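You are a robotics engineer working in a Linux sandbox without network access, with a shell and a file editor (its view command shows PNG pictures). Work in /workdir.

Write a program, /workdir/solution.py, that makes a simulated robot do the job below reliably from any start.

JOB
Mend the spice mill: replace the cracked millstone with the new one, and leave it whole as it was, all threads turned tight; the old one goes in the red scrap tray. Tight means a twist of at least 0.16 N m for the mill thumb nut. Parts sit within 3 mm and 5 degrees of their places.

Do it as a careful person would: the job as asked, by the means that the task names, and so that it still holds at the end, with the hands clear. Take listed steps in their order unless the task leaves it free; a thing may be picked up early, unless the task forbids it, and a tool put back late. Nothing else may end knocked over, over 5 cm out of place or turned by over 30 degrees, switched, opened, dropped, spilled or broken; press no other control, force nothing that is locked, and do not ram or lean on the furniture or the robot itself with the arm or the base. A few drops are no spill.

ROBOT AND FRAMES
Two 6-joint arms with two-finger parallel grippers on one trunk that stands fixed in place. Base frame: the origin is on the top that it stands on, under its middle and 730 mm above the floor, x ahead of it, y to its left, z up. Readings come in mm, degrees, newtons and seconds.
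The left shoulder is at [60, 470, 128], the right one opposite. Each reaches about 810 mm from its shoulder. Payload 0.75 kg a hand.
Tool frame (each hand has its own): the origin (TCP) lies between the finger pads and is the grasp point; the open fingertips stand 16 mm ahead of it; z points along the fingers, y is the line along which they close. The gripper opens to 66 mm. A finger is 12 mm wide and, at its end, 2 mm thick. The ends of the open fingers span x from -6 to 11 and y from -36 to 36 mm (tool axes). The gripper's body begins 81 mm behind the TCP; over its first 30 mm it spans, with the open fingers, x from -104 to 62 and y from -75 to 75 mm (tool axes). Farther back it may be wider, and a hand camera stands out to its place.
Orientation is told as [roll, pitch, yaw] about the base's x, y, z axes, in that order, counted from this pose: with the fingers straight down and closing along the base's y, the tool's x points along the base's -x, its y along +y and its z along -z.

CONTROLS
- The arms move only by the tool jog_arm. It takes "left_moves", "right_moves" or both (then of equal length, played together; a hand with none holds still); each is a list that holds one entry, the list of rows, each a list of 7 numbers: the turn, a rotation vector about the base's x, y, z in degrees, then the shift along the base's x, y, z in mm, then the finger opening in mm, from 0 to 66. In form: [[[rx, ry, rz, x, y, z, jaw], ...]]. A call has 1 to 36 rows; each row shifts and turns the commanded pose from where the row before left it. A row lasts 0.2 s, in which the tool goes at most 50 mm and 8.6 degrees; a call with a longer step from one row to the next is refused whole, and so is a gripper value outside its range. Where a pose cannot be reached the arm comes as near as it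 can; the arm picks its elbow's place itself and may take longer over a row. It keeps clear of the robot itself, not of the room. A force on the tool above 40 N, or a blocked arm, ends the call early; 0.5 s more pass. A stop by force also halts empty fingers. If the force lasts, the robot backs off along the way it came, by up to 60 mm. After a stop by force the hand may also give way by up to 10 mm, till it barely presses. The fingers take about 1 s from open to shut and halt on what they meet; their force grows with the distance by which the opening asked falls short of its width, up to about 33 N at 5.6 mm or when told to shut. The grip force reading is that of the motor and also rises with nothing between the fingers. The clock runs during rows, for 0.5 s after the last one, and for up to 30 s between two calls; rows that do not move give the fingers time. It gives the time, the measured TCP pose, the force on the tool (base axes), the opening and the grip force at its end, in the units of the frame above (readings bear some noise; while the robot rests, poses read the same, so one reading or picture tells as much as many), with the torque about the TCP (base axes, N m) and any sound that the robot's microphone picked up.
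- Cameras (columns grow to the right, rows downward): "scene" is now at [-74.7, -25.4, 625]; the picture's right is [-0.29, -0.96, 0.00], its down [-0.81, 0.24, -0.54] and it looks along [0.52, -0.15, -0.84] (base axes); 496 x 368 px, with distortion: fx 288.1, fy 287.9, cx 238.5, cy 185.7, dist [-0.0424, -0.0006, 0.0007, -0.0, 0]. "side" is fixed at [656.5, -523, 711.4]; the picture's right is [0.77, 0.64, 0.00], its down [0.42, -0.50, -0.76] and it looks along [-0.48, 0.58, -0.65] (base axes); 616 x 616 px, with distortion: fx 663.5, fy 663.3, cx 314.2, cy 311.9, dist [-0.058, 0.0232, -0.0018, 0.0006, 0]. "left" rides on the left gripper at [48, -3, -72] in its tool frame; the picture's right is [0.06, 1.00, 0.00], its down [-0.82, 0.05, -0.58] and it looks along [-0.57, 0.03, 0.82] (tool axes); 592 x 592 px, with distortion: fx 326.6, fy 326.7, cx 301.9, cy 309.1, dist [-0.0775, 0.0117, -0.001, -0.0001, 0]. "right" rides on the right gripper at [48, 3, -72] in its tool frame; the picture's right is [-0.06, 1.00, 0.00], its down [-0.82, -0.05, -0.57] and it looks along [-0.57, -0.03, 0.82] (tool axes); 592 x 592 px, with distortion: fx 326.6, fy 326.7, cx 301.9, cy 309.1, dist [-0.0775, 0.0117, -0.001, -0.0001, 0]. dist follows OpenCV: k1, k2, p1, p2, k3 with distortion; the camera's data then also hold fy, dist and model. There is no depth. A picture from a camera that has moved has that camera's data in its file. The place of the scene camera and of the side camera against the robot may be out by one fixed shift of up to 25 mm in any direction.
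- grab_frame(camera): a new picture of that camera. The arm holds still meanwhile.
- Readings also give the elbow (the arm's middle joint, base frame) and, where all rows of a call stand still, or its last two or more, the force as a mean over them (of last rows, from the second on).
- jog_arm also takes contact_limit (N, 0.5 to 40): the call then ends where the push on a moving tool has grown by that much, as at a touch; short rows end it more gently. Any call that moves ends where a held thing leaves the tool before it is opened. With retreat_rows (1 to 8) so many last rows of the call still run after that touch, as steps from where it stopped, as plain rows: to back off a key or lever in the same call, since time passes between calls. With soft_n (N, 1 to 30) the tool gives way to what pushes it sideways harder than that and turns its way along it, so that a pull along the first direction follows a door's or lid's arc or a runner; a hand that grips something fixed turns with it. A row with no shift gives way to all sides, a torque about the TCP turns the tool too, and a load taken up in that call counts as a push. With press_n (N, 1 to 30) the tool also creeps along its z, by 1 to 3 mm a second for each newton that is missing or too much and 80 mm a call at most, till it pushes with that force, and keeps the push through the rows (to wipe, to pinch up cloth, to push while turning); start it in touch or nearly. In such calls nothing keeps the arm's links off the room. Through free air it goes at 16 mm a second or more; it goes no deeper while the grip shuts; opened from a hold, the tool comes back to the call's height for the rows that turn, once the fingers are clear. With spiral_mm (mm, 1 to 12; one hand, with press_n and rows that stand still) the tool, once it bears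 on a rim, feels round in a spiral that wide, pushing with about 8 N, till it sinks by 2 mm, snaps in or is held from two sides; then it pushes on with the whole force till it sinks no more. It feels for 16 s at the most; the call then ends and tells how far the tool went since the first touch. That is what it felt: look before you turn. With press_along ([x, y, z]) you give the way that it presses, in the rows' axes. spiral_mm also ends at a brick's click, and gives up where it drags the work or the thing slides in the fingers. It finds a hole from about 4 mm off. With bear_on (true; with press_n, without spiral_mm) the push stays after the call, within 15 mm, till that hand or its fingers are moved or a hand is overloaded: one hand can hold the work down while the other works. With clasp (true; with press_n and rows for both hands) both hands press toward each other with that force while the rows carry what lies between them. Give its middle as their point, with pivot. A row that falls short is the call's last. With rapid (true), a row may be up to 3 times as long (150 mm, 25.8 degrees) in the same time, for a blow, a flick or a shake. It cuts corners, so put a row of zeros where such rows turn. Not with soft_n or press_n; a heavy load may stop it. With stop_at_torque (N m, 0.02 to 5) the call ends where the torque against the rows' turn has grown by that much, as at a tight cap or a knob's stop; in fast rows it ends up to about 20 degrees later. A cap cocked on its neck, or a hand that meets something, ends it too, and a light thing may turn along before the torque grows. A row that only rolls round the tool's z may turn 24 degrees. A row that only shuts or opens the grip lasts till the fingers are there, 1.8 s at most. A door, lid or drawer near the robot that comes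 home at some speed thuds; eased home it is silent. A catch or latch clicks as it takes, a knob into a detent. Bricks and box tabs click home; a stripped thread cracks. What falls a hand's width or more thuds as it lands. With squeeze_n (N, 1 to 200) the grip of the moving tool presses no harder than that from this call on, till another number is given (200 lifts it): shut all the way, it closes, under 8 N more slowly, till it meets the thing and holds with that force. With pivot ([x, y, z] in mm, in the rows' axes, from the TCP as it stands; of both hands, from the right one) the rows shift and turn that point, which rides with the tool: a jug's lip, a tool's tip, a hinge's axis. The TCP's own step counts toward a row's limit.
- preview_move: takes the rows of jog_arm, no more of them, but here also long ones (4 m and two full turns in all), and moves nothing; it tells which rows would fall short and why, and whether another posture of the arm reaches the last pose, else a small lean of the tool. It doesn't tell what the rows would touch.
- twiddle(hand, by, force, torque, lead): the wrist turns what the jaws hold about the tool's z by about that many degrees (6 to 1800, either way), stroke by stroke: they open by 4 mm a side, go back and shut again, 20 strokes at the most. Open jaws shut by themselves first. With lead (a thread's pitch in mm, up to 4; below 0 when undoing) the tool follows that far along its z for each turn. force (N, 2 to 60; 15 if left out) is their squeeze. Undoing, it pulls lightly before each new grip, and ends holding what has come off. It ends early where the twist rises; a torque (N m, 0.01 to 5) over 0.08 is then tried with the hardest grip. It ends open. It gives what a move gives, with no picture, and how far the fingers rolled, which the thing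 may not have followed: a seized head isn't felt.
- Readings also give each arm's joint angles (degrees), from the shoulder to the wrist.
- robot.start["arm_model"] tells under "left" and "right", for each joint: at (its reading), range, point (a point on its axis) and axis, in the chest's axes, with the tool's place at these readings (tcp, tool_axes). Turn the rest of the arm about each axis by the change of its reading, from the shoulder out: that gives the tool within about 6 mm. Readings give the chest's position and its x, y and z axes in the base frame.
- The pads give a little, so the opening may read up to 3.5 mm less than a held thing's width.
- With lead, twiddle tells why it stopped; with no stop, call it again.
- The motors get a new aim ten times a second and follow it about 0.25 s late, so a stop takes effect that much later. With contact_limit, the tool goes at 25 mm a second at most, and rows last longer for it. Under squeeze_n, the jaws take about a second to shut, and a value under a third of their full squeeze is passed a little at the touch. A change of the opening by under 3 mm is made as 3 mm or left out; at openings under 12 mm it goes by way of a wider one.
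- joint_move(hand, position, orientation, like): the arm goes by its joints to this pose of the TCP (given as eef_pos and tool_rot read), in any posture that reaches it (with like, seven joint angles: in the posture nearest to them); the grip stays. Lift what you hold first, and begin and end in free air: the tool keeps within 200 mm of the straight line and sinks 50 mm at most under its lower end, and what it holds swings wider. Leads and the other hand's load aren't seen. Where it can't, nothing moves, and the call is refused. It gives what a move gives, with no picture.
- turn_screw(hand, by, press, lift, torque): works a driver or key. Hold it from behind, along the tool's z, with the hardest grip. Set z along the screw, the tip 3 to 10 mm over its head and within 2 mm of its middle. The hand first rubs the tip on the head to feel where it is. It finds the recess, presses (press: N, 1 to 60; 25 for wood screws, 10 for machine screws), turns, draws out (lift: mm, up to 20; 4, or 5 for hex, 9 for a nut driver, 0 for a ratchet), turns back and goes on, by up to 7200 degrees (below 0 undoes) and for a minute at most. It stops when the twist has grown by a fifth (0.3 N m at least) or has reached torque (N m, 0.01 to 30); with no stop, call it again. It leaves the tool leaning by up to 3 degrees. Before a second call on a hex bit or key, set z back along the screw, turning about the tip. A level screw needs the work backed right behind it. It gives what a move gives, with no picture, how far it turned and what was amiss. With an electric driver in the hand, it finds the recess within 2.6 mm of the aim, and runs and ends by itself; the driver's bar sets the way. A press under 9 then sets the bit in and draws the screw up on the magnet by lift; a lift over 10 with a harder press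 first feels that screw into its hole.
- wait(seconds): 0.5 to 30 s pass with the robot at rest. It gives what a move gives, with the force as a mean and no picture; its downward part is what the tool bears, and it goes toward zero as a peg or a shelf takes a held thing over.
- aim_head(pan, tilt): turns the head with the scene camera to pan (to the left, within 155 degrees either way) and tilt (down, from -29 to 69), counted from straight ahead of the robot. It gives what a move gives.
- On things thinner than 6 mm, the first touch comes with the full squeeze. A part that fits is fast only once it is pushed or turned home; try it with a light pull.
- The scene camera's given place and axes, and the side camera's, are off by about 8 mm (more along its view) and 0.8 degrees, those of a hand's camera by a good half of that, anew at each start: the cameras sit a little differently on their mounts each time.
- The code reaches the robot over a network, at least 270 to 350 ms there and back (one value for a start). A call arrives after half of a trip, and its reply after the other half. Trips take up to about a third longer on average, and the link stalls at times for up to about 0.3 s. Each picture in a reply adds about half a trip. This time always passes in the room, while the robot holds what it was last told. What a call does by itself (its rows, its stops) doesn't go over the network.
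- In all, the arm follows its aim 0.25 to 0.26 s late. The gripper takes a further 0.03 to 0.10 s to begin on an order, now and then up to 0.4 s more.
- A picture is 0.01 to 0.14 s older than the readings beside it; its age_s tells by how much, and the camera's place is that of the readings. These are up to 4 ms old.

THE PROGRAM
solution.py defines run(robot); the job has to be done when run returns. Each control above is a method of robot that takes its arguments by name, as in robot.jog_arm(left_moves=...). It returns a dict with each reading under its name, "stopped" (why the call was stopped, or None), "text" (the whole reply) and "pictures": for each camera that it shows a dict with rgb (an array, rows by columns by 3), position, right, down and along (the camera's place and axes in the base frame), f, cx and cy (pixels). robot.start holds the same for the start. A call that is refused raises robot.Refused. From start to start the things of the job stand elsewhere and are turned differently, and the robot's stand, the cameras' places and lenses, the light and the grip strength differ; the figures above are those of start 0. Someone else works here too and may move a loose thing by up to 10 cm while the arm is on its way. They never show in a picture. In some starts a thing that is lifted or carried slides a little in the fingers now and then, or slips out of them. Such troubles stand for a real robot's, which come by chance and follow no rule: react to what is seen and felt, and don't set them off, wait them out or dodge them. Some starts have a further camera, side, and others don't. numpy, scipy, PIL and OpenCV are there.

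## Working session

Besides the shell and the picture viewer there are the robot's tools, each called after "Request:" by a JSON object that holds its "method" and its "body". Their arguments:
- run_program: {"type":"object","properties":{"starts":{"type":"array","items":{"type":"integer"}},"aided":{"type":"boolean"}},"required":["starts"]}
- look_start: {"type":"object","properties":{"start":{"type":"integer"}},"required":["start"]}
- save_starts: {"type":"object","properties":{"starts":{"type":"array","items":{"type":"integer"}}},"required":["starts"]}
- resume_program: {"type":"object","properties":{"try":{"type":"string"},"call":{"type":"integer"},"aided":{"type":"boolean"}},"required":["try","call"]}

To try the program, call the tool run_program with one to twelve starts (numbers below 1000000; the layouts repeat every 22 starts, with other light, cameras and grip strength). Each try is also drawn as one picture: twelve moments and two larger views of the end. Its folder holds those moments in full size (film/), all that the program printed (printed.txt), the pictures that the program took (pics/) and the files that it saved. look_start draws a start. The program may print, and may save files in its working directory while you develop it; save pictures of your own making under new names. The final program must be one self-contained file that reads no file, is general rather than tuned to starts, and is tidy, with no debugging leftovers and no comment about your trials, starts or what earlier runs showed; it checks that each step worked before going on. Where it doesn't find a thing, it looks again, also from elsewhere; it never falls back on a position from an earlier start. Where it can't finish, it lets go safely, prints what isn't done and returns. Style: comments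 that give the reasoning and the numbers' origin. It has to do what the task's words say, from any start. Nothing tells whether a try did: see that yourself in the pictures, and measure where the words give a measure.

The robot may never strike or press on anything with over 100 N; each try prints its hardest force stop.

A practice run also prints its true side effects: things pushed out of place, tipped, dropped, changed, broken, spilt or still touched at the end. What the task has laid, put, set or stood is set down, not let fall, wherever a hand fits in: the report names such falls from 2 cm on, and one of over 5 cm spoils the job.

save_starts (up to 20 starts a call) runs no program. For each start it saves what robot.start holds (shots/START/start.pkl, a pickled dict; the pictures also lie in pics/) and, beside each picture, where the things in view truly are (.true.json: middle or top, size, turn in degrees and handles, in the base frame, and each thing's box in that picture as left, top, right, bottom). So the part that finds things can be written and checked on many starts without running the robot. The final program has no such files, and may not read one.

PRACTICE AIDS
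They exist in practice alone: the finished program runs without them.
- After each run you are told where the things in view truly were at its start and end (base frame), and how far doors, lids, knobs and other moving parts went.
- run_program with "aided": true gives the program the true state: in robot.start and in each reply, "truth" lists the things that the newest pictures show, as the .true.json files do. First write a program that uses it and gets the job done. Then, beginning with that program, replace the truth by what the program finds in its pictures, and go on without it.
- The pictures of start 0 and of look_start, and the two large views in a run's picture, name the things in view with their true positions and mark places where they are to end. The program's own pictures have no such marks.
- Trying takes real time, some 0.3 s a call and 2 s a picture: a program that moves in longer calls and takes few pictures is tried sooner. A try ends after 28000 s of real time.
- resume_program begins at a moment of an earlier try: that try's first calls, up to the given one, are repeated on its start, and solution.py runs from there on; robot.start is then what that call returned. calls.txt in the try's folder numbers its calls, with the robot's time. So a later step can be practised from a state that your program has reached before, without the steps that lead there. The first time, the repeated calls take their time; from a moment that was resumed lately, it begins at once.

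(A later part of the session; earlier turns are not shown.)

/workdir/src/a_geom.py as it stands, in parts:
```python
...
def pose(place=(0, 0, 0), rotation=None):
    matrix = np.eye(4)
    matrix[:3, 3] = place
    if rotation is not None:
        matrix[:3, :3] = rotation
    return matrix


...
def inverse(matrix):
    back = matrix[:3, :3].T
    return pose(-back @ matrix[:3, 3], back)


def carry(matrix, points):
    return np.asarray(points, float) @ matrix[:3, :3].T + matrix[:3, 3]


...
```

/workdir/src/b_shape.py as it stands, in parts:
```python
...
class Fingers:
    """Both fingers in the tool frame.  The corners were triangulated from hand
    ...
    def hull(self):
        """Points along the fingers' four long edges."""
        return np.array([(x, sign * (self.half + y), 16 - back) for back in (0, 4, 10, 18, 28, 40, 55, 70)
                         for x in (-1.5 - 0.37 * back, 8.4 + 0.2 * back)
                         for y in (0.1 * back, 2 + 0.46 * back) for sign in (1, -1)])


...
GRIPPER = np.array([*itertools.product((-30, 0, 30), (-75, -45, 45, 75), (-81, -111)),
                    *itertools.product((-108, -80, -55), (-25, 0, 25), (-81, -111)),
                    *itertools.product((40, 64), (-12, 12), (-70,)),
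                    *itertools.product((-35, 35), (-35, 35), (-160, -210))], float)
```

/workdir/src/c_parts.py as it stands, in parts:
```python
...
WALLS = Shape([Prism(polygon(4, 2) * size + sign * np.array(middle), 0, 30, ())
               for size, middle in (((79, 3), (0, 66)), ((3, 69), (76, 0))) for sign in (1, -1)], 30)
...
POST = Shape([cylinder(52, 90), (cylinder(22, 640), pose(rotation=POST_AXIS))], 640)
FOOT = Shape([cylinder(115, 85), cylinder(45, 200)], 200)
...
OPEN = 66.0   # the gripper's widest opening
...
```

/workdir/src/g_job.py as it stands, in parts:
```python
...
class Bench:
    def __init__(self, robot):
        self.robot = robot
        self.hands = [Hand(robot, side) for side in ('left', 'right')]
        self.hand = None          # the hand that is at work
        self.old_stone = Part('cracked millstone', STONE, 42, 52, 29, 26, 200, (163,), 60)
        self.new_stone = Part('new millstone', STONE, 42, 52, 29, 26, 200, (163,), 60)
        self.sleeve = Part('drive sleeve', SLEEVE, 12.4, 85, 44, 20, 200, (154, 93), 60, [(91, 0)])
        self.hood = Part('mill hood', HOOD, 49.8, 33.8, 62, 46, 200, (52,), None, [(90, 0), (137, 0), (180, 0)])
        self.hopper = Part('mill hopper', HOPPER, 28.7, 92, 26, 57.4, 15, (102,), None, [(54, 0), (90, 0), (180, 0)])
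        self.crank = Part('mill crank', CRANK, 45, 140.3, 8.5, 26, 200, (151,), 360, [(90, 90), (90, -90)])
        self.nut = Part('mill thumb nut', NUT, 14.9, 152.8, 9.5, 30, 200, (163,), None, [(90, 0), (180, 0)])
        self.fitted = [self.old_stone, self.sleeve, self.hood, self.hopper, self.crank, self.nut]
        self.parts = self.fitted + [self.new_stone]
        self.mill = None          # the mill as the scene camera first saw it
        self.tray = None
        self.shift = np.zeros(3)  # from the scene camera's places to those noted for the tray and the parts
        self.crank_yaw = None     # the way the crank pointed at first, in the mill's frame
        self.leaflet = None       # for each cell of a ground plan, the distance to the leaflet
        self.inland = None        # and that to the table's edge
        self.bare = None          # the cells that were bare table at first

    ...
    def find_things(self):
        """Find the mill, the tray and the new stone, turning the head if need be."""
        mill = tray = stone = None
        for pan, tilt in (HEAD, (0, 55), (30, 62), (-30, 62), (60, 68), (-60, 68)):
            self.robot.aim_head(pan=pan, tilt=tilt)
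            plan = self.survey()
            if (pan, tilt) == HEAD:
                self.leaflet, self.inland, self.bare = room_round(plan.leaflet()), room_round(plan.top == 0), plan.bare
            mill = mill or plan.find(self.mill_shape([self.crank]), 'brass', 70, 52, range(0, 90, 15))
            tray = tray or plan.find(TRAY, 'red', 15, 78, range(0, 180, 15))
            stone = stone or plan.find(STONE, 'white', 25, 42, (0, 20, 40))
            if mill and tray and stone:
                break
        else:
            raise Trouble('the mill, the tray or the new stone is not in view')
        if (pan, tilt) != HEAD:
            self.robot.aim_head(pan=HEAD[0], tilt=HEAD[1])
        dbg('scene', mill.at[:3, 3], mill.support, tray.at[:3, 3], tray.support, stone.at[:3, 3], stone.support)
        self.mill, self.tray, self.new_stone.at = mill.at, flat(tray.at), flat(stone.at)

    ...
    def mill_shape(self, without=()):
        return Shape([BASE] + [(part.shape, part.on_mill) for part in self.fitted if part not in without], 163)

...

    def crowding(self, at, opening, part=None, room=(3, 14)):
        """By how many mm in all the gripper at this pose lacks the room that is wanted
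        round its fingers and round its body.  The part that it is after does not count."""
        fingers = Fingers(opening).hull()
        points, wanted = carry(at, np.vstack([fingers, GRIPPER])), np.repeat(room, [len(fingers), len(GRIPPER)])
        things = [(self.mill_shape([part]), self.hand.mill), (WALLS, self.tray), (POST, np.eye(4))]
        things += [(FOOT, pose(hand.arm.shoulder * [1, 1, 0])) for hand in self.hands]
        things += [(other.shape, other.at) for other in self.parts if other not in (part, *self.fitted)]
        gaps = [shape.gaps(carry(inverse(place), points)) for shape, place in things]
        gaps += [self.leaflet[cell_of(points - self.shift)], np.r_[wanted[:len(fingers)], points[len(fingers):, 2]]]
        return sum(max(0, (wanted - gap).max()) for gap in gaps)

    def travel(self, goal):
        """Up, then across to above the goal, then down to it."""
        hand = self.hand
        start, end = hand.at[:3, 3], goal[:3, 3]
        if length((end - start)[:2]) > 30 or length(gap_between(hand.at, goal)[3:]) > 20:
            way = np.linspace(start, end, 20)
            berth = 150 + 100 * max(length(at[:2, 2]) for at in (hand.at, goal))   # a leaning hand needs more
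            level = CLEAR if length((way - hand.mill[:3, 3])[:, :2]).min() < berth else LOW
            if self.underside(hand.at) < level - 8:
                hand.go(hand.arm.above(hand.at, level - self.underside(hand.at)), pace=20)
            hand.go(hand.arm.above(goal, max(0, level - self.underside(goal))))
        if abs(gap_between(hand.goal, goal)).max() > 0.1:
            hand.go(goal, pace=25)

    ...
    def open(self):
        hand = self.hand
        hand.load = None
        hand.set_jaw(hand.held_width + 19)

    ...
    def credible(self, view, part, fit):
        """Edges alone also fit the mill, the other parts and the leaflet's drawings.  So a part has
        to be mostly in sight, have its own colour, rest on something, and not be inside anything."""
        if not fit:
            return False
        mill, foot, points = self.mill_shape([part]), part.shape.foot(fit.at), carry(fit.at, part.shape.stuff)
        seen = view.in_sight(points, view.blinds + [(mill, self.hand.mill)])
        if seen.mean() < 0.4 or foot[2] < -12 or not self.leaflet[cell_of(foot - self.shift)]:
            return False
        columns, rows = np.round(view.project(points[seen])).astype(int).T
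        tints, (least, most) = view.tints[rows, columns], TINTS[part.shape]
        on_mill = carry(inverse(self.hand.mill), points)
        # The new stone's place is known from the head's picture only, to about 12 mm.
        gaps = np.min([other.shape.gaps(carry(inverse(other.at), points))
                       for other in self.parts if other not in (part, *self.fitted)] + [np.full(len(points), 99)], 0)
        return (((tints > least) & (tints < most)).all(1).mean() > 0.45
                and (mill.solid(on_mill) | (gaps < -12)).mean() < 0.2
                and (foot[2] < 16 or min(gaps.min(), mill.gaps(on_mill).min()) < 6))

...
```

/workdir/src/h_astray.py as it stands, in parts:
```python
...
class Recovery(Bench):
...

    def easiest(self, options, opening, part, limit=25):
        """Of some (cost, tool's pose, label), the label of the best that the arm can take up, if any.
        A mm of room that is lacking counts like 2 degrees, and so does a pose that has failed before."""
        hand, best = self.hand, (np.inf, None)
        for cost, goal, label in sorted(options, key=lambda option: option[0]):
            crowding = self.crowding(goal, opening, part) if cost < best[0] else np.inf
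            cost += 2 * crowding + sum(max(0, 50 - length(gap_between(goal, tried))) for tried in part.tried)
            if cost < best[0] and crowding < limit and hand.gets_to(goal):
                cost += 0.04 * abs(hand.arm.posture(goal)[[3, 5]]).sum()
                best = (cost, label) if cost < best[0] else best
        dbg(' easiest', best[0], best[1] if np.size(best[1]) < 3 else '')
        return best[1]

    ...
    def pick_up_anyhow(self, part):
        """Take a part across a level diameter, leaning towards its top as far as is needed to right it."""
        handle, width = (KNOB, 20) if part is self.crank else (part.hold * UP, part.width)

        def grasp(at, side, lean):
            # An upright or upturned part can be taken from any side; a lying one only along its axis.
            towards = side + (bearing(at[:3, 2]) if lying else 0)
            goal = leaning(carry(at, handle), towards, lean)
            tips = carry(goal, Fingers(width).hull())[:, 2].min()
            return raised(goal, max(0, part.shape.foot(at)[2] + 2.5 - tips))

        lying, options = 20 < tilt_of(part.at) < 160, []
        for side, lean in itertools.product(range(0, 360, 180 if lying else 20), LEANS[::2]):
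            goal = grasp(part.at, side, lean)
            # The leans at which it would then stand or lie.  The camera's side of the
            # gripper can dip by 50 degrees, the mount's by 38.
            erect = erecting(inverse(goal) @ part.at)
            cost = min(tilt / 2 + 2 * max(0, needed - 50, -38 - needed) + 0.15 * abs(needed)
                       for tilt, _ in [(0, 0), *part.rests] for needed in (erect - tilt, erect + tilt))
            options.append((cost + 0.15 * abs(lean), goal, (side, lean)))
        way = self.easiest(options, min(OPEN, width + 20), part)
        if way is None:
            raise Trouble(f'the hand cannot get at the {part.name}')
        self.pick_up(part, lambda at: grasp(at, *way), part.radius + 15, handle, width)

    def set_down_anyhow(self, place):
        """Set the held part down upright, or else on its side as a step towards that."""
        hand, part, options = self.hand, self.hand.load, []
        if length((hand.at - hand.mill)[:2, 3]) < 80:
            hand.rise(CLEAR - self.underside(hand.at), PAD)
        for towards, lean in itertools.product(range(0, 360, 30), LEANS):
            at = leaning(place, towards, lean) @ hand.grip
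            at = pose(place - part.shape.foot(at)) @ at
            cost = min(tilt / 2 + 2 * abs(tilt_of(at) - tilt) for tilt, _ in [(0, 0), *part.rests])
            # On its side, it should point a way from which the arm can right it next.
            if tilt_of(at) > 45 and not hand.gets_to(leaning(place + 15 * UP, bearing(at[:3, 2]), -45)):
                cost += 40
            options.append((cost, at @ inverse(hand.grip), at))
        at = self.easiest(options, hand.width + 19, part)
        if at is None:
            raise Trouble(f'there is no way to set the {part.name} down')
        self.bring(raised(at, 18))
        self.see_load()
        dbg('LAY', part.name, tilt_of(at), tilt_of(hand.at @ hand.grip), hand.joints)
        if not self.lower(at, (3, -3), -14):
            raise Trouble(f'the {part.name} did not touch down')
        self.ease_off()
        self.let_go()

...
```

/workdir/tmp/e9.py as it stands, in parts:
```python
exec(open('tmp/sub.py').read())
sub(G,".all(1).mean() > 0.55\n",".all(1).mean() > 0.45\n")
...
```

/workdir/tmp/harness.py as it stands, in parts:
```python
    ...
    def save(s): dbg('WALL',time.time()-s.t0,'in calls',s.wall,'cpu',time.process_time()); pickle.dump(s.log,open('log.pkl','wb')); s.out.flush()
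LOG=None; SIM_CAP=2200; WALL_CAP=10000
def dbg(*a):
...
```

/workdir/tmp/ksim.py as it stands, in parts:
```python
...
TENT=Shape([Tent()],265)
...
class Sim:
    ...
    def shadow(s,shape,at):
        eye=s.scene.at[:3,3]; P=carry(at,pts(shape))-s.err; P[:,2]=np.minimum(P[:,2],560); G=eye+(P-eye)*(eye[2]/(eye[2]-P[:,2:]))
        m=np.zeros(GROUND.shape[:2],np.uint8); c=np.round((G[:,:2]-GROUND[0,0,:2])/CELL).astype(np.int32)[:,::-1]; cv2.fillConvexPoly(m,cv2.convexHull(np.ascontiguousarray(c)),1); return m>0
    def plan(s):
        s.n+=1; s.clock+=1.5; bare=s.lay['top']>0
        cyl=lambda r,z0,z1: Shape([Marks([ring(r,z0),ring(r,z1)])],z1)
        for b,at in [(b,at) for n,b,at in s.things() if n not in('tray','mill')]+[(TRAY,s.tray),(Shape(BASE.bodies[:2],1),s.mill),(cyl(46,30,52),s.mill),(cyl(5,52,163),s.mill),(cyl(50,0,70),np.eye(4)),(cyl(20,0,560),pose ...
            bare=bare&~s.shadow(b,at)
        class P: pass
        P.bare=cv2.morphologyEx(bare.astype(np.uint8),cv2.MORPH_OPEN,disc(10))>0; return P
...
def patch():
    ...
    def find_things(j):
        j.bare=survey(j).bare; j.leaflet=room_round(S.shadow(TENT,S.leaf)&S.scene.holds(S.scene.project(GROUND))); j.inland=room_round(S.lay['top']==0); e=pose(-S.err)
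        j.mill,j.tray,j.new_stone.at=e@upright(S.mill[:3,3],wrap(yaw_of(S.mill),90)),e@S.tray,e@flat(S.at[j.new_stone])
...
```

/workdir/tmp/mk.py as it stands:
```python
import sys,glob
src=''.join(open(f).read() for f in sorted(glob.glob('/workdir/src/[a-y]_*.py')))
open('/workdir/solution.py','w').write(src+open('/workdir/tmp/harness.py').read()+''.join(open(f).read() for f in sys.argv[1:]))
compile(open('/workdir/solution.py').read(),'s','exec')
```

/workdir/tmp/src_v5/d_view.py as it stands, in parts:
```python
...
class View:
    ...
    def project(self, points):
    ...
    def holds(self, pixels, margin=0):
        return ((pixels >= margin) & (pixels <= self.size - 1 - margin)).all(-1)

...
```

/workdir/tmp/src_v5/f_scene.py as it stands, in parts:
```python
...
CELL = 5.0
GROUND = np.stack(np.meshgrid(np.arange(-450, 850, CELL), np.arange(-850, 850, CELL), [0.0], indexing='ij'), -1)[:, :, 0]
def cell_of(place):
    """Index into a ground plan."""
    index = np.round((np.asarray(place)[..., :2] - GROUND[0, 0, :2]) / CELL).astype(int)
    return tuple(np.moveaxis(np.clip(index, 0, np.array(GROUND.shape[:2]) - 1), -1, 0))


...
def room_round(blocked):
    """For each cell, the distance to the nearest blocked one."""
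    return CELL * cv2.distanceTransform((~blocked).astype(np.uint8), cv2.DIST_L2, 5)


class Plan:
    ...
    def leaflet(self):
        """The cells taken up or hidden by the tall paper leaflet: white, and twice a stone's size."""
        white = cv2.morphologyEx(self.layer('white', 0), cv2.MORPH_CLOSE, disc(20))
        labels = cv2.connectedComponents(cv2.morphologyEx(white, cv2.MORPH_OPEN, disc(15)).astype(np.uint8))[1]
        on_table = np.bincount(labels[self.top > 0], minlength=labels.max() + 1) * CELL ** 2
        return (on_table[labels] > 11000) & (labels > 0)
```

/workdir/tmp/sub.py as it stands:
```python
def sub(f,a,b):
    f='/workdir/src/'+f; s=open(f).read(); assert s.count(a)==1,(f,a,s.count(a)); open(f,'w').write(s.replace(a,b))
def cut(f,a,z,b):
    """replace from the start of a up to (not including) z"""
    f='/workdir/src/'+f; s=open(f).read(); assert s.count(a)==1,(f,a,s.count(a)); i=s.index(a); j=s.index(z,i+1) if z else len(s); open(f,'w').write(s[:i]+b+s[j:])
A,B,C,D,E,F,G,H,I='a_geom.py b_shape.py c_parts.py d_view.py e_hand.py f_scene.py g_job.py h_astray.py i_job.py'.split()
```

```bash
cd /workdir; grep -h WALL runs/025_*/out.txt runs/023*/out.txt runs/024*/out.txt; python3 - <<'E'
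exec(open('tmp/sub.py').read())
sub(G,"self.leaflet, self.inland, self.bare = room_round(plan.leaflet()), room_round(plan.top == 0), plan.bare",
"""self.leaflet = room_round(plan.leaflet()) - room_round(~plan.leaflet())
                self.inland, self.bare = room_round(plan.top == 0), plan.bare""")
sub(G,"        self.leaflet = None       # for each cell of a ground plan, the distance to the leaflet\n","        self.leaflet = None       # for each cell of a ground plan, the distance to the leaflet, below 0 inside\n")
sub(G,"not self.leaflet[cell_of(foot - self.shift)]","self.leaflet[cell_of(foot - self.shift)] < 0")
cut(G,"    def crowding(","    def travel(",'''    def crowding(self, at, opening, part=None, room=(3, 14)):
        """By how many mm in all the gripper at this pose lacks the room that is wanted round its fingers
        and round its body; an overlap counts threefold.  The part that it is after does not count."""
        fingers = Fingers(opening).hull()
        points, wanted = carry(at, np.vstack([fingers, GRIPPER])), np.repeat(room, [len(fingers), len(GRIPPER)])
        things = [(self.mill_shape([part]), self.hand.mill), (WALLS, self.tray), (POST, np.eye(4))]
        things += [(FOOT, pose(hand.arm.shoulder * [1, 1, 0])) for hand in self.hands]
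        things += [(other.shape, other.at) for other in self.parts if other not in (part, *self.fitted)]
        gaps = [shape.gaps(carry(inverse(place), points)) for shape, place in things]
        # The leaflet stands like a tent, its faces leaning in by more than 1 in 4.
        gaps += [self.leaflet[cell_of(points - self.shift)] + points[:, 2] / 4,
                 np.r_[wanted[:len(fingers)], points[len(fingers):, 2]]]
        return sum(max(0, (wanted - gap).max()) + 2 * max(0, -gap.min()) for gap in gaps)

''')
sub(H,"way = self.easiest(options, min(OPEN, width + 20), part)","way = self.easiest(options, min(OPEN, width + 20), part, 60)")
sub(H,"at = self.easiest(options, hand.width + 19, part)","at = self.easiest(options, hand.width + 19, part, 30)")
sub(H,"def easiest(self, options, opening, part, limit=25):","def easiest(self, options, opening, part, limit):")
E
grep -n "leaflet" src/g_job.py src/h_astray.py src/i_job.py | cut -c1-200; cd tmp; python3 - <<'E'
s=open('ksim.py').read()
s=s.replace("j.leaflet=room_round(S.shadow(TENT,S.leaf)&S.scene.holds(S.scene.project(GROUND)));","lf=S.shadow(TENT,S.leaf)&S.scene.holds(S.scene.project(GROUND)); j.leaflet=room_round(lf)-room_round(~lf);")
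open('ksim.py','w').write(s)
E
python3 -c "
from dev import *
z=np.zeros((20,20),bool); print(room_round(z).max(), room_round(~z).max())"
```

```text
    if s.last['clock']>SIM_CAP or time.time()-s.t0>WALL_CAP: raise Overtime()
[755 2215s] WALL 9830.48 in calls 8924.72 cpu 858.86
[281 690s] WALL 3358.07 in calls 3312.28 cpu 44.57
    if s.last['clock']>SIM_CAP or time.time()-s.t0>WALL_CAP: raise Overtime()
[1044 1969s] WALL 10016.54 in calls 9594.18 cpu 389.34
[1017 1764s] WALL 8968.65 in calls 8727.5 cpu 234.1
    if s.last['clock']>SIM_CAP or time.time()-s.t0>WALL_CAP: raise Overtime()
[1085 1957s] WALL 10014.75 in calls 9691.51 cpu 311.91
    if s.last['clock']>SIM_CAP or time.time()-s.t0>WALL_CAP: raise Overtime()
[1026 1886s] WALL 10011.93 in calls 9708.12 cpu 295.34
[866 1474s] WALL 7510.47 in calls 7342.82 cpu 162.92
    if s.last['clock']>SIM_CAP or time.time()-s.t0>WALL_CAP: raise Overtime()
[1151 2133s] WALL 10002.03 in calls 9637.41 cpu 349.76
[934 1655s] WALL 8754.01 in calls 8509.48 cpu 235.91
[710 1400s] WALL 6111.62 in calls 5880.26 cpu 211.13
[657 1095s] WALL 5384.15 in calls 5285.11 cpu 86.55
    if s.last['clock']>SIM_CAP or time.time()-s.t0>WALL_CAP: raise Overtime()
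[1086 1961s] WALL 10001.91 in calls 9696.99 cpu 287.84
src/g_job.py:39:        self.leaflet = None       # for each cell of a ground plan, the distance to the leaflet, below 0 inside
src/g_job.py:59:                self.leaflet = room_round(plan.leaflet()) - room_round(~plan.leaflet())
src/g_job.py:75:        arm and its way there should keep the gripper's 130 mm from the leaflet and the mill."""
src/g_job.py:78:        tall = np.minimum(self.leaflet[cell_of(arm)].min(0), self.leaflet[cell_of(way[4:])].min(0))
src/g_job.py:225:        # The leaflet stands like a tent, its faces leaning in by more than 1 in 4.
src/g_job.py:226:        gaps += [self.leaflet[cell_of(points - self.shift)] + points[:, 2] / 4,
src/g_job.py:303:        """A hand's way to the farthest of the mill and these places; far more if the leaflet stands in it."""
src/g_job.py:305:        return max(length((way[-1] - way[0])[:2]) + 1000 * (self.leaflet[cell_of(way)].min() < 30) for way in ways)
src/g_job.py:409:        """Edges alone also fit the mill, the other parts and the leaflet's drawings.  So a part has
src/g_job.py:415:        if seen.mean() < 0.4 or foot[2] < -12 or self.leaflet[cell_of(foot - self.shift)] < 0:
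inf 0.0/workdir/src/f_scene.py:23: RuntimeWarning: overflow encountered in multiply
  return CELL * cv2.distanceTransform((~blocked).astype(np.uint8), cv2.DIST_L2, 5)
```

```bash
cd /workdir; python3 - <<'E'
exec(open('tmp/sub.py').read())
sub(F,"    return CELL * cv2.distanceTransform((~blocked).astype(np.uint8), cv2.DIST_L2, 5)","    return CELL * np.minimum(cv2.distanceTransform((~blocked).astype(np.uint8), cv2.DIST_L2, 5), 1000)")
E
cd tmp; (timeout 575 python3 ksim.py plain 15,16,3,13,20:30 > k_a.txt 2>&1 &) ; timeout 575 python3 ksim.py plain 19,17,30:42 > k_b.txt 2>&1; cat k_a.txt k_b.txt
```

```text
15 L15 ok 1502s   
16 L16 ok 1411s   
3 L3 ok 1472s {'hand/table': (-2, 121)}  
13 L13 ok 1348s   
20 L0 ok 1392s   
21 L1 ok 1506s   
22 L2 ok 1522s   
23 L3 ok 1439s   
24 L4 ok 1411s   
25 L5 ok 1380s   
26 L6 ok 1419s   
27 L7 ok 1422s   
28 L8 ok 1410s   
19 L19 ok 1437s   
17 L17 ok 1457s   
30 L10 ok 1435s   
31 L11 ok 1386s   
32 L12 ok 1497s   
33 L13 ok 1458s   
34 L14 ok 1418s   
35 L15 ok 1424s   
36 L16 ok 1410s   
37 L17 ok 1615s   
38 L18 ok 1380s   
39 L19 ok 1518s   
40 L0 ok 1388s   
```

```bash
cd /workdir; sed -i 's/SIM_CAP=2200; WALL_CAP=10000/SIM_CAP=3000; WALL_CAP=12300/' tmp/harness.py; python3 tmp/mk.py && python3 tmp/names.py; rm -rf tmp/src_v6; cp -r src tmp/src_v6; cd tmp; cat smoke.py | head -30; timeout 200 python3 smoke.py 025_start18 12 2>&1 | tail -12; nohup nice -n 19 python3 ksim.py all 20:100 > k_all1.txt 2>&1 &
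```

```text
undefined set()
attrs set()
unused set()
import sys,os,pickle; sys.path.insert(0,'/workdir/tmp')
from replay import Fake,Stop
G={}; exec(compile(open('/workdir/solution.py').read(),'s','exec'),G)
os.makedirs('/tmp/smoke',exist_ok=True); os.chdir('/tmp/smoke')
r=Fake(sys.argv[1],int(sys.argv[2])); G['run'](r); print('reached',r.n)
  File "s", line 1312, in use
  File "s", line 1278, in train
  File "s", line 1257, in overlook
  File "s", line 1254, in look_at
  File "s", line 740, in look
  File "s", line 2144, in g
  File "/workdir/tmp/replay.py", line 12, in g
    if s.n+1>=s.stop or s.n+1>=len(s.L): raise Stop()
                                         ^^^^^^^^^^^^
replay.Stop

reached 11
```

Request:
{"method": "run_program", "body": {"starts": [34,35,36,37,38,39,40,41,42,43,44,45], "aided": false}}

```text
start 34: the program ran to its end; ended at 1501 s after 876 calls; force stops 0; side effects: none; picture: runs/027_start34/film.png
truly, at the start (base frame, mm): spice mill base middle [237.0, -47.0, 82.0], turned 96.0 degrees; new millstone middle [133.0, -265.0, 31.0], turned 153.0 degrees; drive sleeve middle [237.0, -46.0, 118.0], turned 96.0 degrees; mill hood middle [237.0, -47.0, 68.0], turned 96.0 degrees; mill hopper middle [237.0, -47.0, 110.0], turned 96.0 degrees; mill crank middle [233.0, -14.0, 157.0], turned 97.0 degrees; mill thumb nut middle [237.0, -47.0, 161.0], turned 96.0 degrees; cracked millstone middle [237.0, -47.0, 73.0], turned 96.0 degrees; scrap top [190.0, 202.0, 4.0], turned 119.0 degrees; red scrap tray middle [190.0, 202.0, 15.0], turned 119.0 degrees; millstone board middle [175.0, -246.0, 5.0], turned 57.0 degrees
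truly, at the end (base frame, mm): spice mill base middle [236.0, -47.0, 82.0], turned 96.0 degrees; new millstone middle [236.0, -47.0, 73.0], turned 157.0 degrees; drive sleeve middle [235.0, -47.0, 118.0], turned 96.0 degrees; mill hood middle [235.0, -47.0, 68.0], turned 96.0 degrees; mill hopper middle [235.0, -48.0, 110.0], turned 99.0 degrees; mill crank middle [232.0, -15.0, 158.0], turned 95.0 degrees; mill thumb nut middle [236.0, -47.0, 161.0], turned -81.0 degrees; cracked millstone middle [189.0, 201.0, 25.0], turned 102.0 degrees; scrap top [190.0, 202.0, 4.0], turned 119.0 degrees; millstone board middle [175.0, -246.0, 5.0], turned 57.0 degrees
Trouble: the mill crank has moved
The mill is mended.

start 35: the program ran to its end; ended at 1542 s after 876 calls; force stops 0; side effects: none; picture: runs/027_start35/film.png
truly, at the start (base frame, mm): spice mill base middle [362.0, -104.0, 82.0], turned 38.0 degrees; new millstone middle [87.0, -178.0, 31.0], turned -50.0 degrees; drive sleeve middle [362.0, -104.0, 118.0], turned 38.0 degrees; mill hood middle [362.0, -104.0, 68.0], turned 38.0 degrees; mill hopper middle [362.0, -104.0, 110.0], turned 38.0 degrees; mill crank middle [388.0, -83.0, 157.0], turned 38.0 degrees; mill thumb nut middle [362.0, -104.0, 161.0], turned 38.0 degrees; cracked millstone middle [362.0, -104.0, 73.0], turned 38.0 degrees; scrap top [526.0, 108.0, 4.0], turned 43.0 degrees; leaflet middle [157.0, 266.0, 133.0], turned 34.0 degrees; millstone board middle [140.0, -133.0, 5.0], turned 69.0 degrees; red scrap tray middle [526.0, 108.0, 15.0], turned 43.0 degrees
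truly, at the end (base frame, mm): spice mill base middle [360.0, -106.0, 82.0], turned 38.0 degrees; new millstone middle [360.0, -106.0, 73.0], turned -81.0 degrees; drive sleeve middle [360.0, -106.0, 118.0], turned 38.0 degrees; mill hood middle [360.0, -106.0, 68.0], turned 40.0 degrees; mill hopper middle [361.0, -106.0, 110.0], turned 41.0 degrees; mill crank middle [386.0, -86.0, 157.0], turned 37.0 degrees; mill thumb nut middle [360.0, -106.0, 161.0], turned -118.0 degrees; cracked millstone middle [515.0, 85.0, 25.0], turned 36.0 degrees; scrap top [526.0, 108.0, 4.0], turned 43.0 degrees; leaflet middle [157.0, 266.0, 133.0], turned 34.0 degrees
Trouble: stopped in row 7 (right hand): the held thing left the tool; the commanded pose is now the measured one
The mill is mended.

start 36: the program ran to its end; ended at 1468 s after 844 calls; force stops 0; side effects: none; picture: runs/027_start36/film.png
truly, at the start (base frame, mm): spice mill base middle [133.0, 28.0, 82.0], turned -90.0 degrees; new millstone middle [226.0, 211.0, 31.0], turned 124.0 degrees; drive sleeve middle [133.0, 27.0, 118.0], turned -90.0 degrees; mill hood middle [133.0, 28.0, 68.0], turned -90.0 degrees; mill hopper middle [133.0, 28.0, 110.0], turned -90.0 degrees; mill crank middle [133.0, -6.0, 157.0], turned -89.0 degrees; mill thumb nut middle [133.0, 28.0, 161.0], turned -90.0 degrees; cracked millstone middle [133.0, 28.0, 73.0], turned -90.0 degrees; scrap top [106.0, -200.0, 4.0], turned -111.0 degrees; leaflet middle [459.0, 19.0, 133.0], turned -73.0 degrees; red scrap tray middle [106.0, -200.0, 15.0], turned -111.0 degrees; millstone board middle [163.0, 228.0, 5.0], turned -71.0 degrees
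truly, at the end (base frame, mm): spice mill base middle [133.0, 27.0, 82.0], turned -90.0 degrees; new millstone middle [132.0, 27.0, 73.0], turned 91.0 degrees; drive sleeve middle [133.0, 27.0, 118.0], turned -89.0 degrees; mill hood middle [132.0, 26.0, 68.0], turned -88.0 degrees; mill hopper middle [131.0, 25.0, 110.0], turned -86.0 degrees; mill crank middle [133.0, -6.0, 157.0], turned -90.0 degrees; mill thumb nut middle [133.0, 27.0, 161.0], turned 104.0 degrees; cracked millstone middle [105.0, -195.0, 25.0], turned -86.0 degrees; scrap top [106.0, -200.0, 4.0], turned -111.0 degrees
The mill is mended.

start 37: the program ran to its end; ended at 1470 s after 832 calls; force stops 0; side effects: none; picture: runs/027_start37/film.png
truly, at the start (base frame, mm): spice mill base middle [185.0, -27.0, 82.0], turned 64.0 degrees; new millstone middle [17.0, -136.0, 26.0], turned 8.0 degrees; drive sleeve middle [185.0, -27.0, 118.0], turned 64.0 degrees; mill hood middle [185.0, -27.0, 68.0], turned 64.0 degrees; mill hopper middle [185.0, -27.0, 110.0], turned 64.0 degrees; mill crank middle [199.0, 3.0, 157.0], turned 64.0 degrees; mill thumb nut middle [185.0, -27.0, 161.0], turned 64.0 degrees; cracked millstone middle [185.0, -27.0, 73.0], turned 64.0 degrees; scrap top [106.0, 187.0, 4.0], turned 107.0 degrees; millstone board middle [108.0, -218.0, 5.0], turned 94.0 degrees; red scrap tray middle [106.0, 187.0, 15.0], turned 107.0 degrees
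truly, at the end (base frame, mm): spice mill base middle [185.0, -28.0, 82.0], turned 64.0 degrees; new millstone middle [185.0, -28.0, 73.0], turned 5.0 degrees; drive sleeve middle [184.0, -28.0, 118.0], turned 64.0 degrees; mill hood middle [186.0, -27.0, 68.0], turned 65.0 degrees; mill hopper middle [186.0, -27.0, 110.0], turned 74.0 degrees; mill crank middle [199.0, 1.0, 157.0], turned 63.0 degrees; mill thumb nut middle [185.0, -28.0, 161.0], turned -115.0 degrees; cracked millstone middle [105.0, 187.0, 25.0], turned 56.0 degrees; scrap top [106.0, 187.0, 4.0], turned 107.0 degrees
The mill is mended.

start 38: the program ran to its end; ended at 1452 s after 841 calls; force stops 0; side effects: none; picture: runs/027_start38/film.png
truly, at the start (base frame, mm): spice mill base middle [146.0, -33.0, 82.0], turned 85.0 degrees; new millstone middle [83.0, -185.0, 27.0], turned -83.0 degrees; drive sleeve middle [146.0, -33.0, 118.0], turned 85.0 degrees; mill hood middle [146.0, -33.0, 68.0], turned 85.0 degrees; mill hopper middle [146.0, -33.0, 110.0], turned 85.0 degrees; mill crank middle [149.0, 0.0, 157.0], turned 85.0 degrees; mill thumb nut middle [146.0, -33.0, 161.0], turned 85.0 degrees; cracked millstone middle [146.0, -33.0, 73.0], turned 85.0 degrees; scrap top [134.0, 161.0, 4.0], turned 102.0 degrees; red scrap tray middle [134.0, 161.0, 15.0], turned 102.0 degrees; millstone board middle [105.0, -270.0, 5.0], turned 90.0 degrees
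truly, at the end (base frame, mm): spice mill base middle [146.0, -31.0, 82.0], turned 85.0 degrees; new millstone middle [146.0, -31.0, 73.0], turned -94.0 degrees; drive sleeve middle [146.0, -31.0, 118.0], turned 85.0 degrees; mill hood middle [146.0, -31.0, 68.0], turned 88.0 degrees; mill hopper middle [146.0, -30.0, 110.0], turned 83.0 degrees; mill crank middle [149.0, 1.0, 157.0], turned 84.0 degrees; mill thumb nut middle [146.0, -31.0, 161.0], turned -99.0 degrees; cracked millstone middle [133.0, 160.0, 25.0], turned 87.0 degrees; scrap top [134.0, 161.0, 4.0], turned 102.0 degrees
The mill is mended.

start 39: the program ran to its end; ended at 2909 s after 1066 calls; force stops 0; side effects: ml hopper broken; picture: runs/027_start39/film.png
truly, at the start (base frame, mm): spice mill base middle [165.0, -7.0, 82.0], turned -126.0 degrees; new millstone middle [211.0, 316.0, 27.0], turned 28.0 degrees; drive sleeve middle [165.0, -7.0, 118.0], turned -126.0 degrees; mill hood middle [165.0, -7.0, 68.0], turned -126.0 degrees; mill hopper middle [165.0, -7.0, 110.0], turned -126.0 degrees; mill crank middle [146.0, -34.0, 157.0], turned -126.0 degrees; mill thumb nut middle [165.0, -7.0, 161.0], turned -126.0 degrees; cracked millstone middle [165.0, -7.0, 73.0], turned -126.0 degrees; scrap top [86.0, -209.0, 4.0], turned -91.0 degrees; leaflet middle [472.0, -23.0, 133.0], turned -77.0 degrees; red scrap tray middle [86.0, -209.0, 15.0], turned -91.0 degrees; millstone board middle [144.0, 245.0, 5.0], turned -104.0 degrees
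truly, at the end (base frame, mm): spice mill base middle [165.0, -6.0, 82.0], turned -126.0 degrees; new millstone middle [166.0, -6.0, 73.0], turned -80.0 degrees; drive sleeve middle [165.0, -6.0, 135.0], turned 151.0 degrees; mill hood middle [167.0, -8.0, 70.0], turned 166.0 degrees; mill hopper middle [10600.0, -1002.0, -60712.0], turned -127.0 degrees; mill crank middle [271.0, -220.0, 19.0], turned 54.0 degrees; mill thumb nut middle [229.0, -151.0, 8.0], turned -127.0 degrees; cracked millstone middle [85.0, -208.0, 25.0], turned -117.0 degrees; scrap top [86.0, -209.0, 4.0], turned -91.0 degrees; millstone board middle [143.0, 245.0, 5.0], turned -104.0 degrees; leaflet middle [472.0, -23.0, 133.0], turned -77.0 degrees; red scrap tray middle [86.0, -209.0, 15.0], turned -91.0 degrees
Trouble: the mill hopper has slipped
Trouble: the mill hopper is not to be found
Trouble: the mill hopper is not to be found
Trouble: the mill hopper is not to be found
Trouble: the mill hopper is not to be found
Trouble: the mill hopper is not to be found
derside(goal))))
    ~~~~~~~^^^^^^^^^^^^^^^^^^^^^^^^^^^^^^^^^^^^^^^^^^^^^^^^^^^^^^^^^^^^
  File "solution.py", line 819, in go
    self.play(self.way_to(raised(goal, self.sag(goal)), pace))
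    ~~~~~~~~~^^^^^^^^^^^^^^^^^^^^^^^^^^^^^^^^^^^^^^^^^^^^^^^^^
  File "solution.py", line 795, in play
    self.note(self.robot.jog_arm(**{self.side + '_moves': [rows[first:first + 36]]}, **options))
              ~~~~~~~~~~~~~~~~~~^^^^^^^^^^^^^^^^^^^^^^^^^^^^^^^^^^^^^^^^^^^^^^^^^^^^^^^^^^^^^^^
  File "solution.py", line 2143, in g
    if s.last['clock']>SIM_CAP or time.time()-s.t0>WALL_CAP: raise Overtime()
                                                             ^^^^^^^^^^^^^^^^
<run_path>.Overtime

start 40: the program ran to its end; ended at 1430 s after 822 calls; force stops 0; side effects: none; picture: runs/027_start40/film.png
truly, at the start (base frame, mm): spice mill base middle [170.0, -83.0, 82.0], turned 75.0 degrees; new millstone middle [154.0, -245.0, 31.0], turned 146.0 degrees; drive sleeve middle [170.0, -83.0, 118.0], turned 75.0 degrees; mill hood middle [170.0, -83.0, 68.0], turned 75.0 degrees; mill hopper middle [170.0, -83.0, 110.0], turned 75.0 degrees; mill crank middle [178.0, -51.0, 157.0], turned 76.0 degrees; mill thumb nut middle [170.0, -83.0, 161.0], turned 75.0 degrees; cracked millstone middle [170.0, -83.0, 73.0], turned 75.0 degrees; scrap top [173.0, 192.0, 4.0], turned 53.0 degrees; red scrap tray middle [173.0, 192.0, 15.0], turned 53.0 degrees; millstone board middle [108.0, -283.0, 5.0], turned 108.0 degrees
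truly, at the end (base frame, mm): spice mill base middle [170.0, -84.0, 82.0], turned 75.0 degrees; new millstone middle [169.0, -84.0, 73.0], turned 136.0 degrees; drive sleeve middle [169.0, -84.0, 118.0], turned 77.0 degrees; mill hood middle [169.0, -85.0, 68.0], turned 76.0 degrees; mill hopper middle [168.0, -85.0, 110.0], turned 73.0 degrees; mill crank middle [177.0, -52.0, 157.0], turned 76.0 degrees; mill thumb nut middle [170.0, -84.0, 161.0], turned -104.0 degrees; cracked millstone middle [174.0, 193.0, 25.0], turned 88.0 degrees; scrap top [173.0, 192.0, 4.0], turned 53.0 degrees
The mill is mended.

start 41: the program ran to its end; ended at 1526 s after 846 calls; force stops 0; side effects: none; picture: runs/027_start41/film.png
truly, at the start (base frame, mm): spice mill base middle [149.0, 67.0, 82.0], turned 116.0 degrees; new millstone middle [132.0, -238.0, 31.0], turned -154.0 degrees; drive sleeve middle [149.0, 67.0, 118.0], turned 116.0 degrees; mill hood middle [149.0, 67.0, 68.0], turned 116.0 degrees; mill hopper middle [149.0, 67.0, 110.0], turned 116.0 degrees; mill crank middle [134.0, 97.0, 157.0], turned 116.0 degrees; mill thumb nut middle [149.0, 67.0, 161.0], turned 116.0 degrees; cracked millstone middle [149.0, 67.0, 73.0], turned 116.0 degrees; scrap top [179.0, 277.0, 4.0], turned 75.0 degrees; red scrap tray middle [179.0, 277.0, 15.0], turned 75.0 degrees
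truly, at the end (base frame, mm): spice mill base middle [149.0, 67.0, 82.0], turned 116.0 degrees; new millstone middle [149.0, 66.0, 73.0], turned -123.0 degrees; drive sleeve middle [149.0, 66.0, 118.0], turned 117.0 degrees; mill hood middle [149.0, 65.0, 68.0], turned 115.0 degrees; mill hopper middle [149.0, 65.0, 110.0], turned 115.0 degrees; mill crank middle [134.0, 95.0, 157.0], turned 116.0 degrees; mill thumb nut middle [149.0, 67.0, 161.0], turned -35.0 degrees; cracked millstone middle [179.0, 279.0, 25.0], turned 132.0 degrees; scrap top [179.0, 277.0, 4.0], turned 75.0 degrees; red scrap tray middle [179.0, 277.0, 15.0], turned 75.0 degrees
Trouble: the mill crank has slipped
The mill is mended.

start 42: the program ran to its end; ended at 2262 s after 1091 calls; force stops 0; side effects: none; picture: runs/027_start42/film.png
truly, at the start (base frame, mm): spice mill base middle [177.0, 3.0, 82.0], turned 96.0 degrees; new millstone middle [53.0, -203.0, 31.0], turned -82.0 degrees; drive sleeve middle [177.0, 3.0, 118.0], turned 96.0 degrees; mill hood middle [177.0, 3.0, 68.0], turned 96.0 degrees; mill hopper middle [177.0, 3.0, 110.0], turned 96.0 degrees; mill crank middle [174.0, 36.0, 157.0], turned 96.0 degrees; mill thumb nut middle [177.0, 3.0, 161.0], turned 96.0 degrees; cracked millstone middle [177.0, 3.0, 73.0], turned 96.0 degrees; scrap top [81.0, 189.0, 4.0], turned 74.0 degrees; red scrap tray middle [81.0, 189.0, 15.0], turned 74.0 degrees; millstone board middle [70.0, -255.0, 5.0], turned 91.0 degrees
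truly, at the end (base frame, mm): spice mill base middle [177.0, 2.0, 82.0], turned 96.0 degrees; new millstone middle [177.0, 2.0, 73.0], turned -81.0 degrees; drive sleeve middle [177.0, 2.0, 118.0], turned 99.0 degrees; mill hood middle [176.0, 3.0, 68.0], turned 93.0 degrees; mill hopper middle [176.0, 3.0, 110.0], turned 97.0 degrees; mill crank middle [171.0, 36.0, 156.0], turned 99.0 degrees; mill thumb nut middle [-152.0, 41.0, 8.0], turned 132.0 degrees; cracked millstone middle [82.0, 189.0, 25.0], turned 86.0 degrees; scrap top [81.0, 189.0, 4.0], turned 74.0 degrees
Trouble: the mill thumb nut is not in its place
Trouble: the mill thumb nut is not to be found
Trouble: the mill thumb nut is not to be found
Trouble: the mill thumb nut is not to be found
Trouble: the mill thumb nut is not to be found
Trouble: the mill thumb nut is not to be found
Trouble: the mill thumb nut is not to be found
Trouble: the mill thumb nut is not to be found
Giving up.
Not done: turn the thumb nut tight; check the crank

start 43: the program ran to its end; ended at 1498 s after 875 calls; force stops 0; side effects: none; picture: runs/027_start43/film.png
truly, at the start (base frame, mm): spice mill base middle [221.0, 31.0, 82.0], turned 85.0 degrees; new millstone middle [49.0, -129.0, 27.0], turned 127.0 degrees; drive sleeve middle [221.0, 31.0, 118.0], turned 85.0 degrees; mill hood middle [221.0, 31.0, 68.0], turned 85.0 degrees; mill hopper middle [221.0, 31.0, 110.0], turned 85.0 degrees; mill crank middle [224.0, 64.0, 157.0], turned 85.0 degrees; mill thumb nut middle [221.0, 31.0, 161.0], turned 85.0 degrees; cracked millstone middle [221.0, 31.0, 73.0], turned 85.0 degrees; scrap top [125.0, 229.0, 4.0], turned 58.0 degrees; red scrap tray middle [125.0, 229.0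, 15.0], turned 58.0 degrees
truly, at the end (base frame, mm): spice mill base middle [221.0, 30.0, 82.0], turned 85.0 degrees; new millstone middle [220.0, 30.0, 73.0], turned 85.0 degrees; drive sleeve middle [220.0, 30.0, 118.0], turned 87.0 degrees; mill hood middle [220.0, 29.0, 68.0], turned 87.0 degrees; mill hopper middle [220.0, 28.0, 110.0], turned 85.0 degrees; mill crank middle [222.0, 62.0, 157.0], turned 86.0 degrees; mill thumb nut middle [221.0, 30.0, 161.0], turned -96.0 degrees; cracked millstone middle [126.0, 232.0, 25.0], turned 81.0 degrees; scrap top [125.0, 229.0, 4.0], turned 58.0 degrees
Trouble: the mill hood has moved
The mill is mended.

start 44: the program ran to its end; ended at 1627 s after 911 calls; force stops 0; side effects: none; picture: runs/027_start44/film.png
truly, at the start (base frame, mm): spice mill base middle [176.0, -84.0, 82.0], turned 109.0 degrees; new millstone middle [124.0, -318.0, 31.0], turned -166.0 degrees; drive sleeve middle [176.0, -83.0, 118.0], turned 109.0 degrees; mill hood middle [176.0, -84.0, 68.0], turned 109.0 degrees; mill hopper middle [176.0, -84.0, 110.0], turned 109.0 degrees; mill crank middle [165.0, -52.0, 157.0], turned 109.0 degrees; mill thumb nut middle [176.0, -84.0, 161.0], turned 109.0 degrees; cracked millstone middle [176.0, -84.0, 73.0], turned 109.0 degrees; scrap top [186.0, 186.0, 4.0], turned 89.0 degrees; red scrap tray middle [186.0, 186.0, 15.0], turned 89.0 degrees; millstone board middle [90.0, -279.0, 5.0], turned 76.0 degrees
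truly, at the end (base frame, mm): spice mill base middle [178.0, -85.0, 82.0], turned 107.0 degrees; new millstone middle [178.0, -86.0, 73.0], turned -132.0 degrees; drive sleeve middle [178.0, -86.0, 118.0], turned 108.0 degrees; mill hood middle [178.0, -87.0, 68.0], turned 104.0 degrees; mill hopper middle [178.0, -86.0, 110.0], turned 106.0 degrees; mill crank middle [168.0, -55.0, 157.0], turned 107.0 degrees; mill thumb nut middle [178.0, -85.0, 161.0], turned -46.0 degrees; cracked millstone middle [187.0, 186.0, 25.0], turned 126.0 degrees; scrap top [186.0, 186.0, 4.0], turned 89.0 degrees
Trouble: stopped in row 12 (right hand): the held thing left the tool; the commanded pose is now the measured one
The mill is mended.

start 45: the program ran to its end; ended at 1352 s after 816 calls; force stops 0; side effects: none; picture: runs/027_start45/film.png
truly, at the start (base frame, mm): spice mill base middle [148.0, 65.0, 82.0], turned -112.0 degrees; new millstone middle [178.0, 303.0, 31.0], turned -110.0 degrees; drive sleeve middle [148.0, 65.0, 118.0], turned -112.0 degrees; mill hood middle [148.0, 65.0, 68.0], turned -112.0 degrees; mill hopper middle [148.0, 65.0, 110.0], turned -112.0 degrees; mill crank middle [135.0, 34.0, 157.0], turned -112.0 degrees; mill thumb nut middle [148.0, 65.0, 161.0], turned -112.0 degrees; cracked millstone middle [148.0, 65.0, 73.0], turned -112.0 degrees; scrap top [40.0, -182.0, 4.0], turned -57.0 degrees; leaflet middle [435.0, 4.0, 133.0], turned -101.0 degrees; millstone board middle [109.0, 279.0, 5.0], turned -114.0 degrees
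truly, at the end (base frame, mm): spice mill base middle [149.0, 67.0, 82.0], turned -111.0 degrees; new millstone middle [148.0, 67.0, 73.0], turned -109.0 degrees; drive sleeve middle [148.0, 67.0, 118.0], turned -110.0 degrees; mill hood middle [148.0, 68.0, 68.0], turned -111.0 degrees; mill hopper middle [148.0, 68.0, 110.0], turned -119.0 degrees; mill crank middle [137.0, 37.0, 157.0], turned -111.0 degrees; mill thumb nut middle [149.0, 67.0, 161.0], turned 74.0 degrees; cracked millstone middle [36.0, -182.0, 25.0], turned -101.0 degrees; scrap top [40.0, -182.0, 4.0], turned -57.0 degrees
The mill is mended.
```

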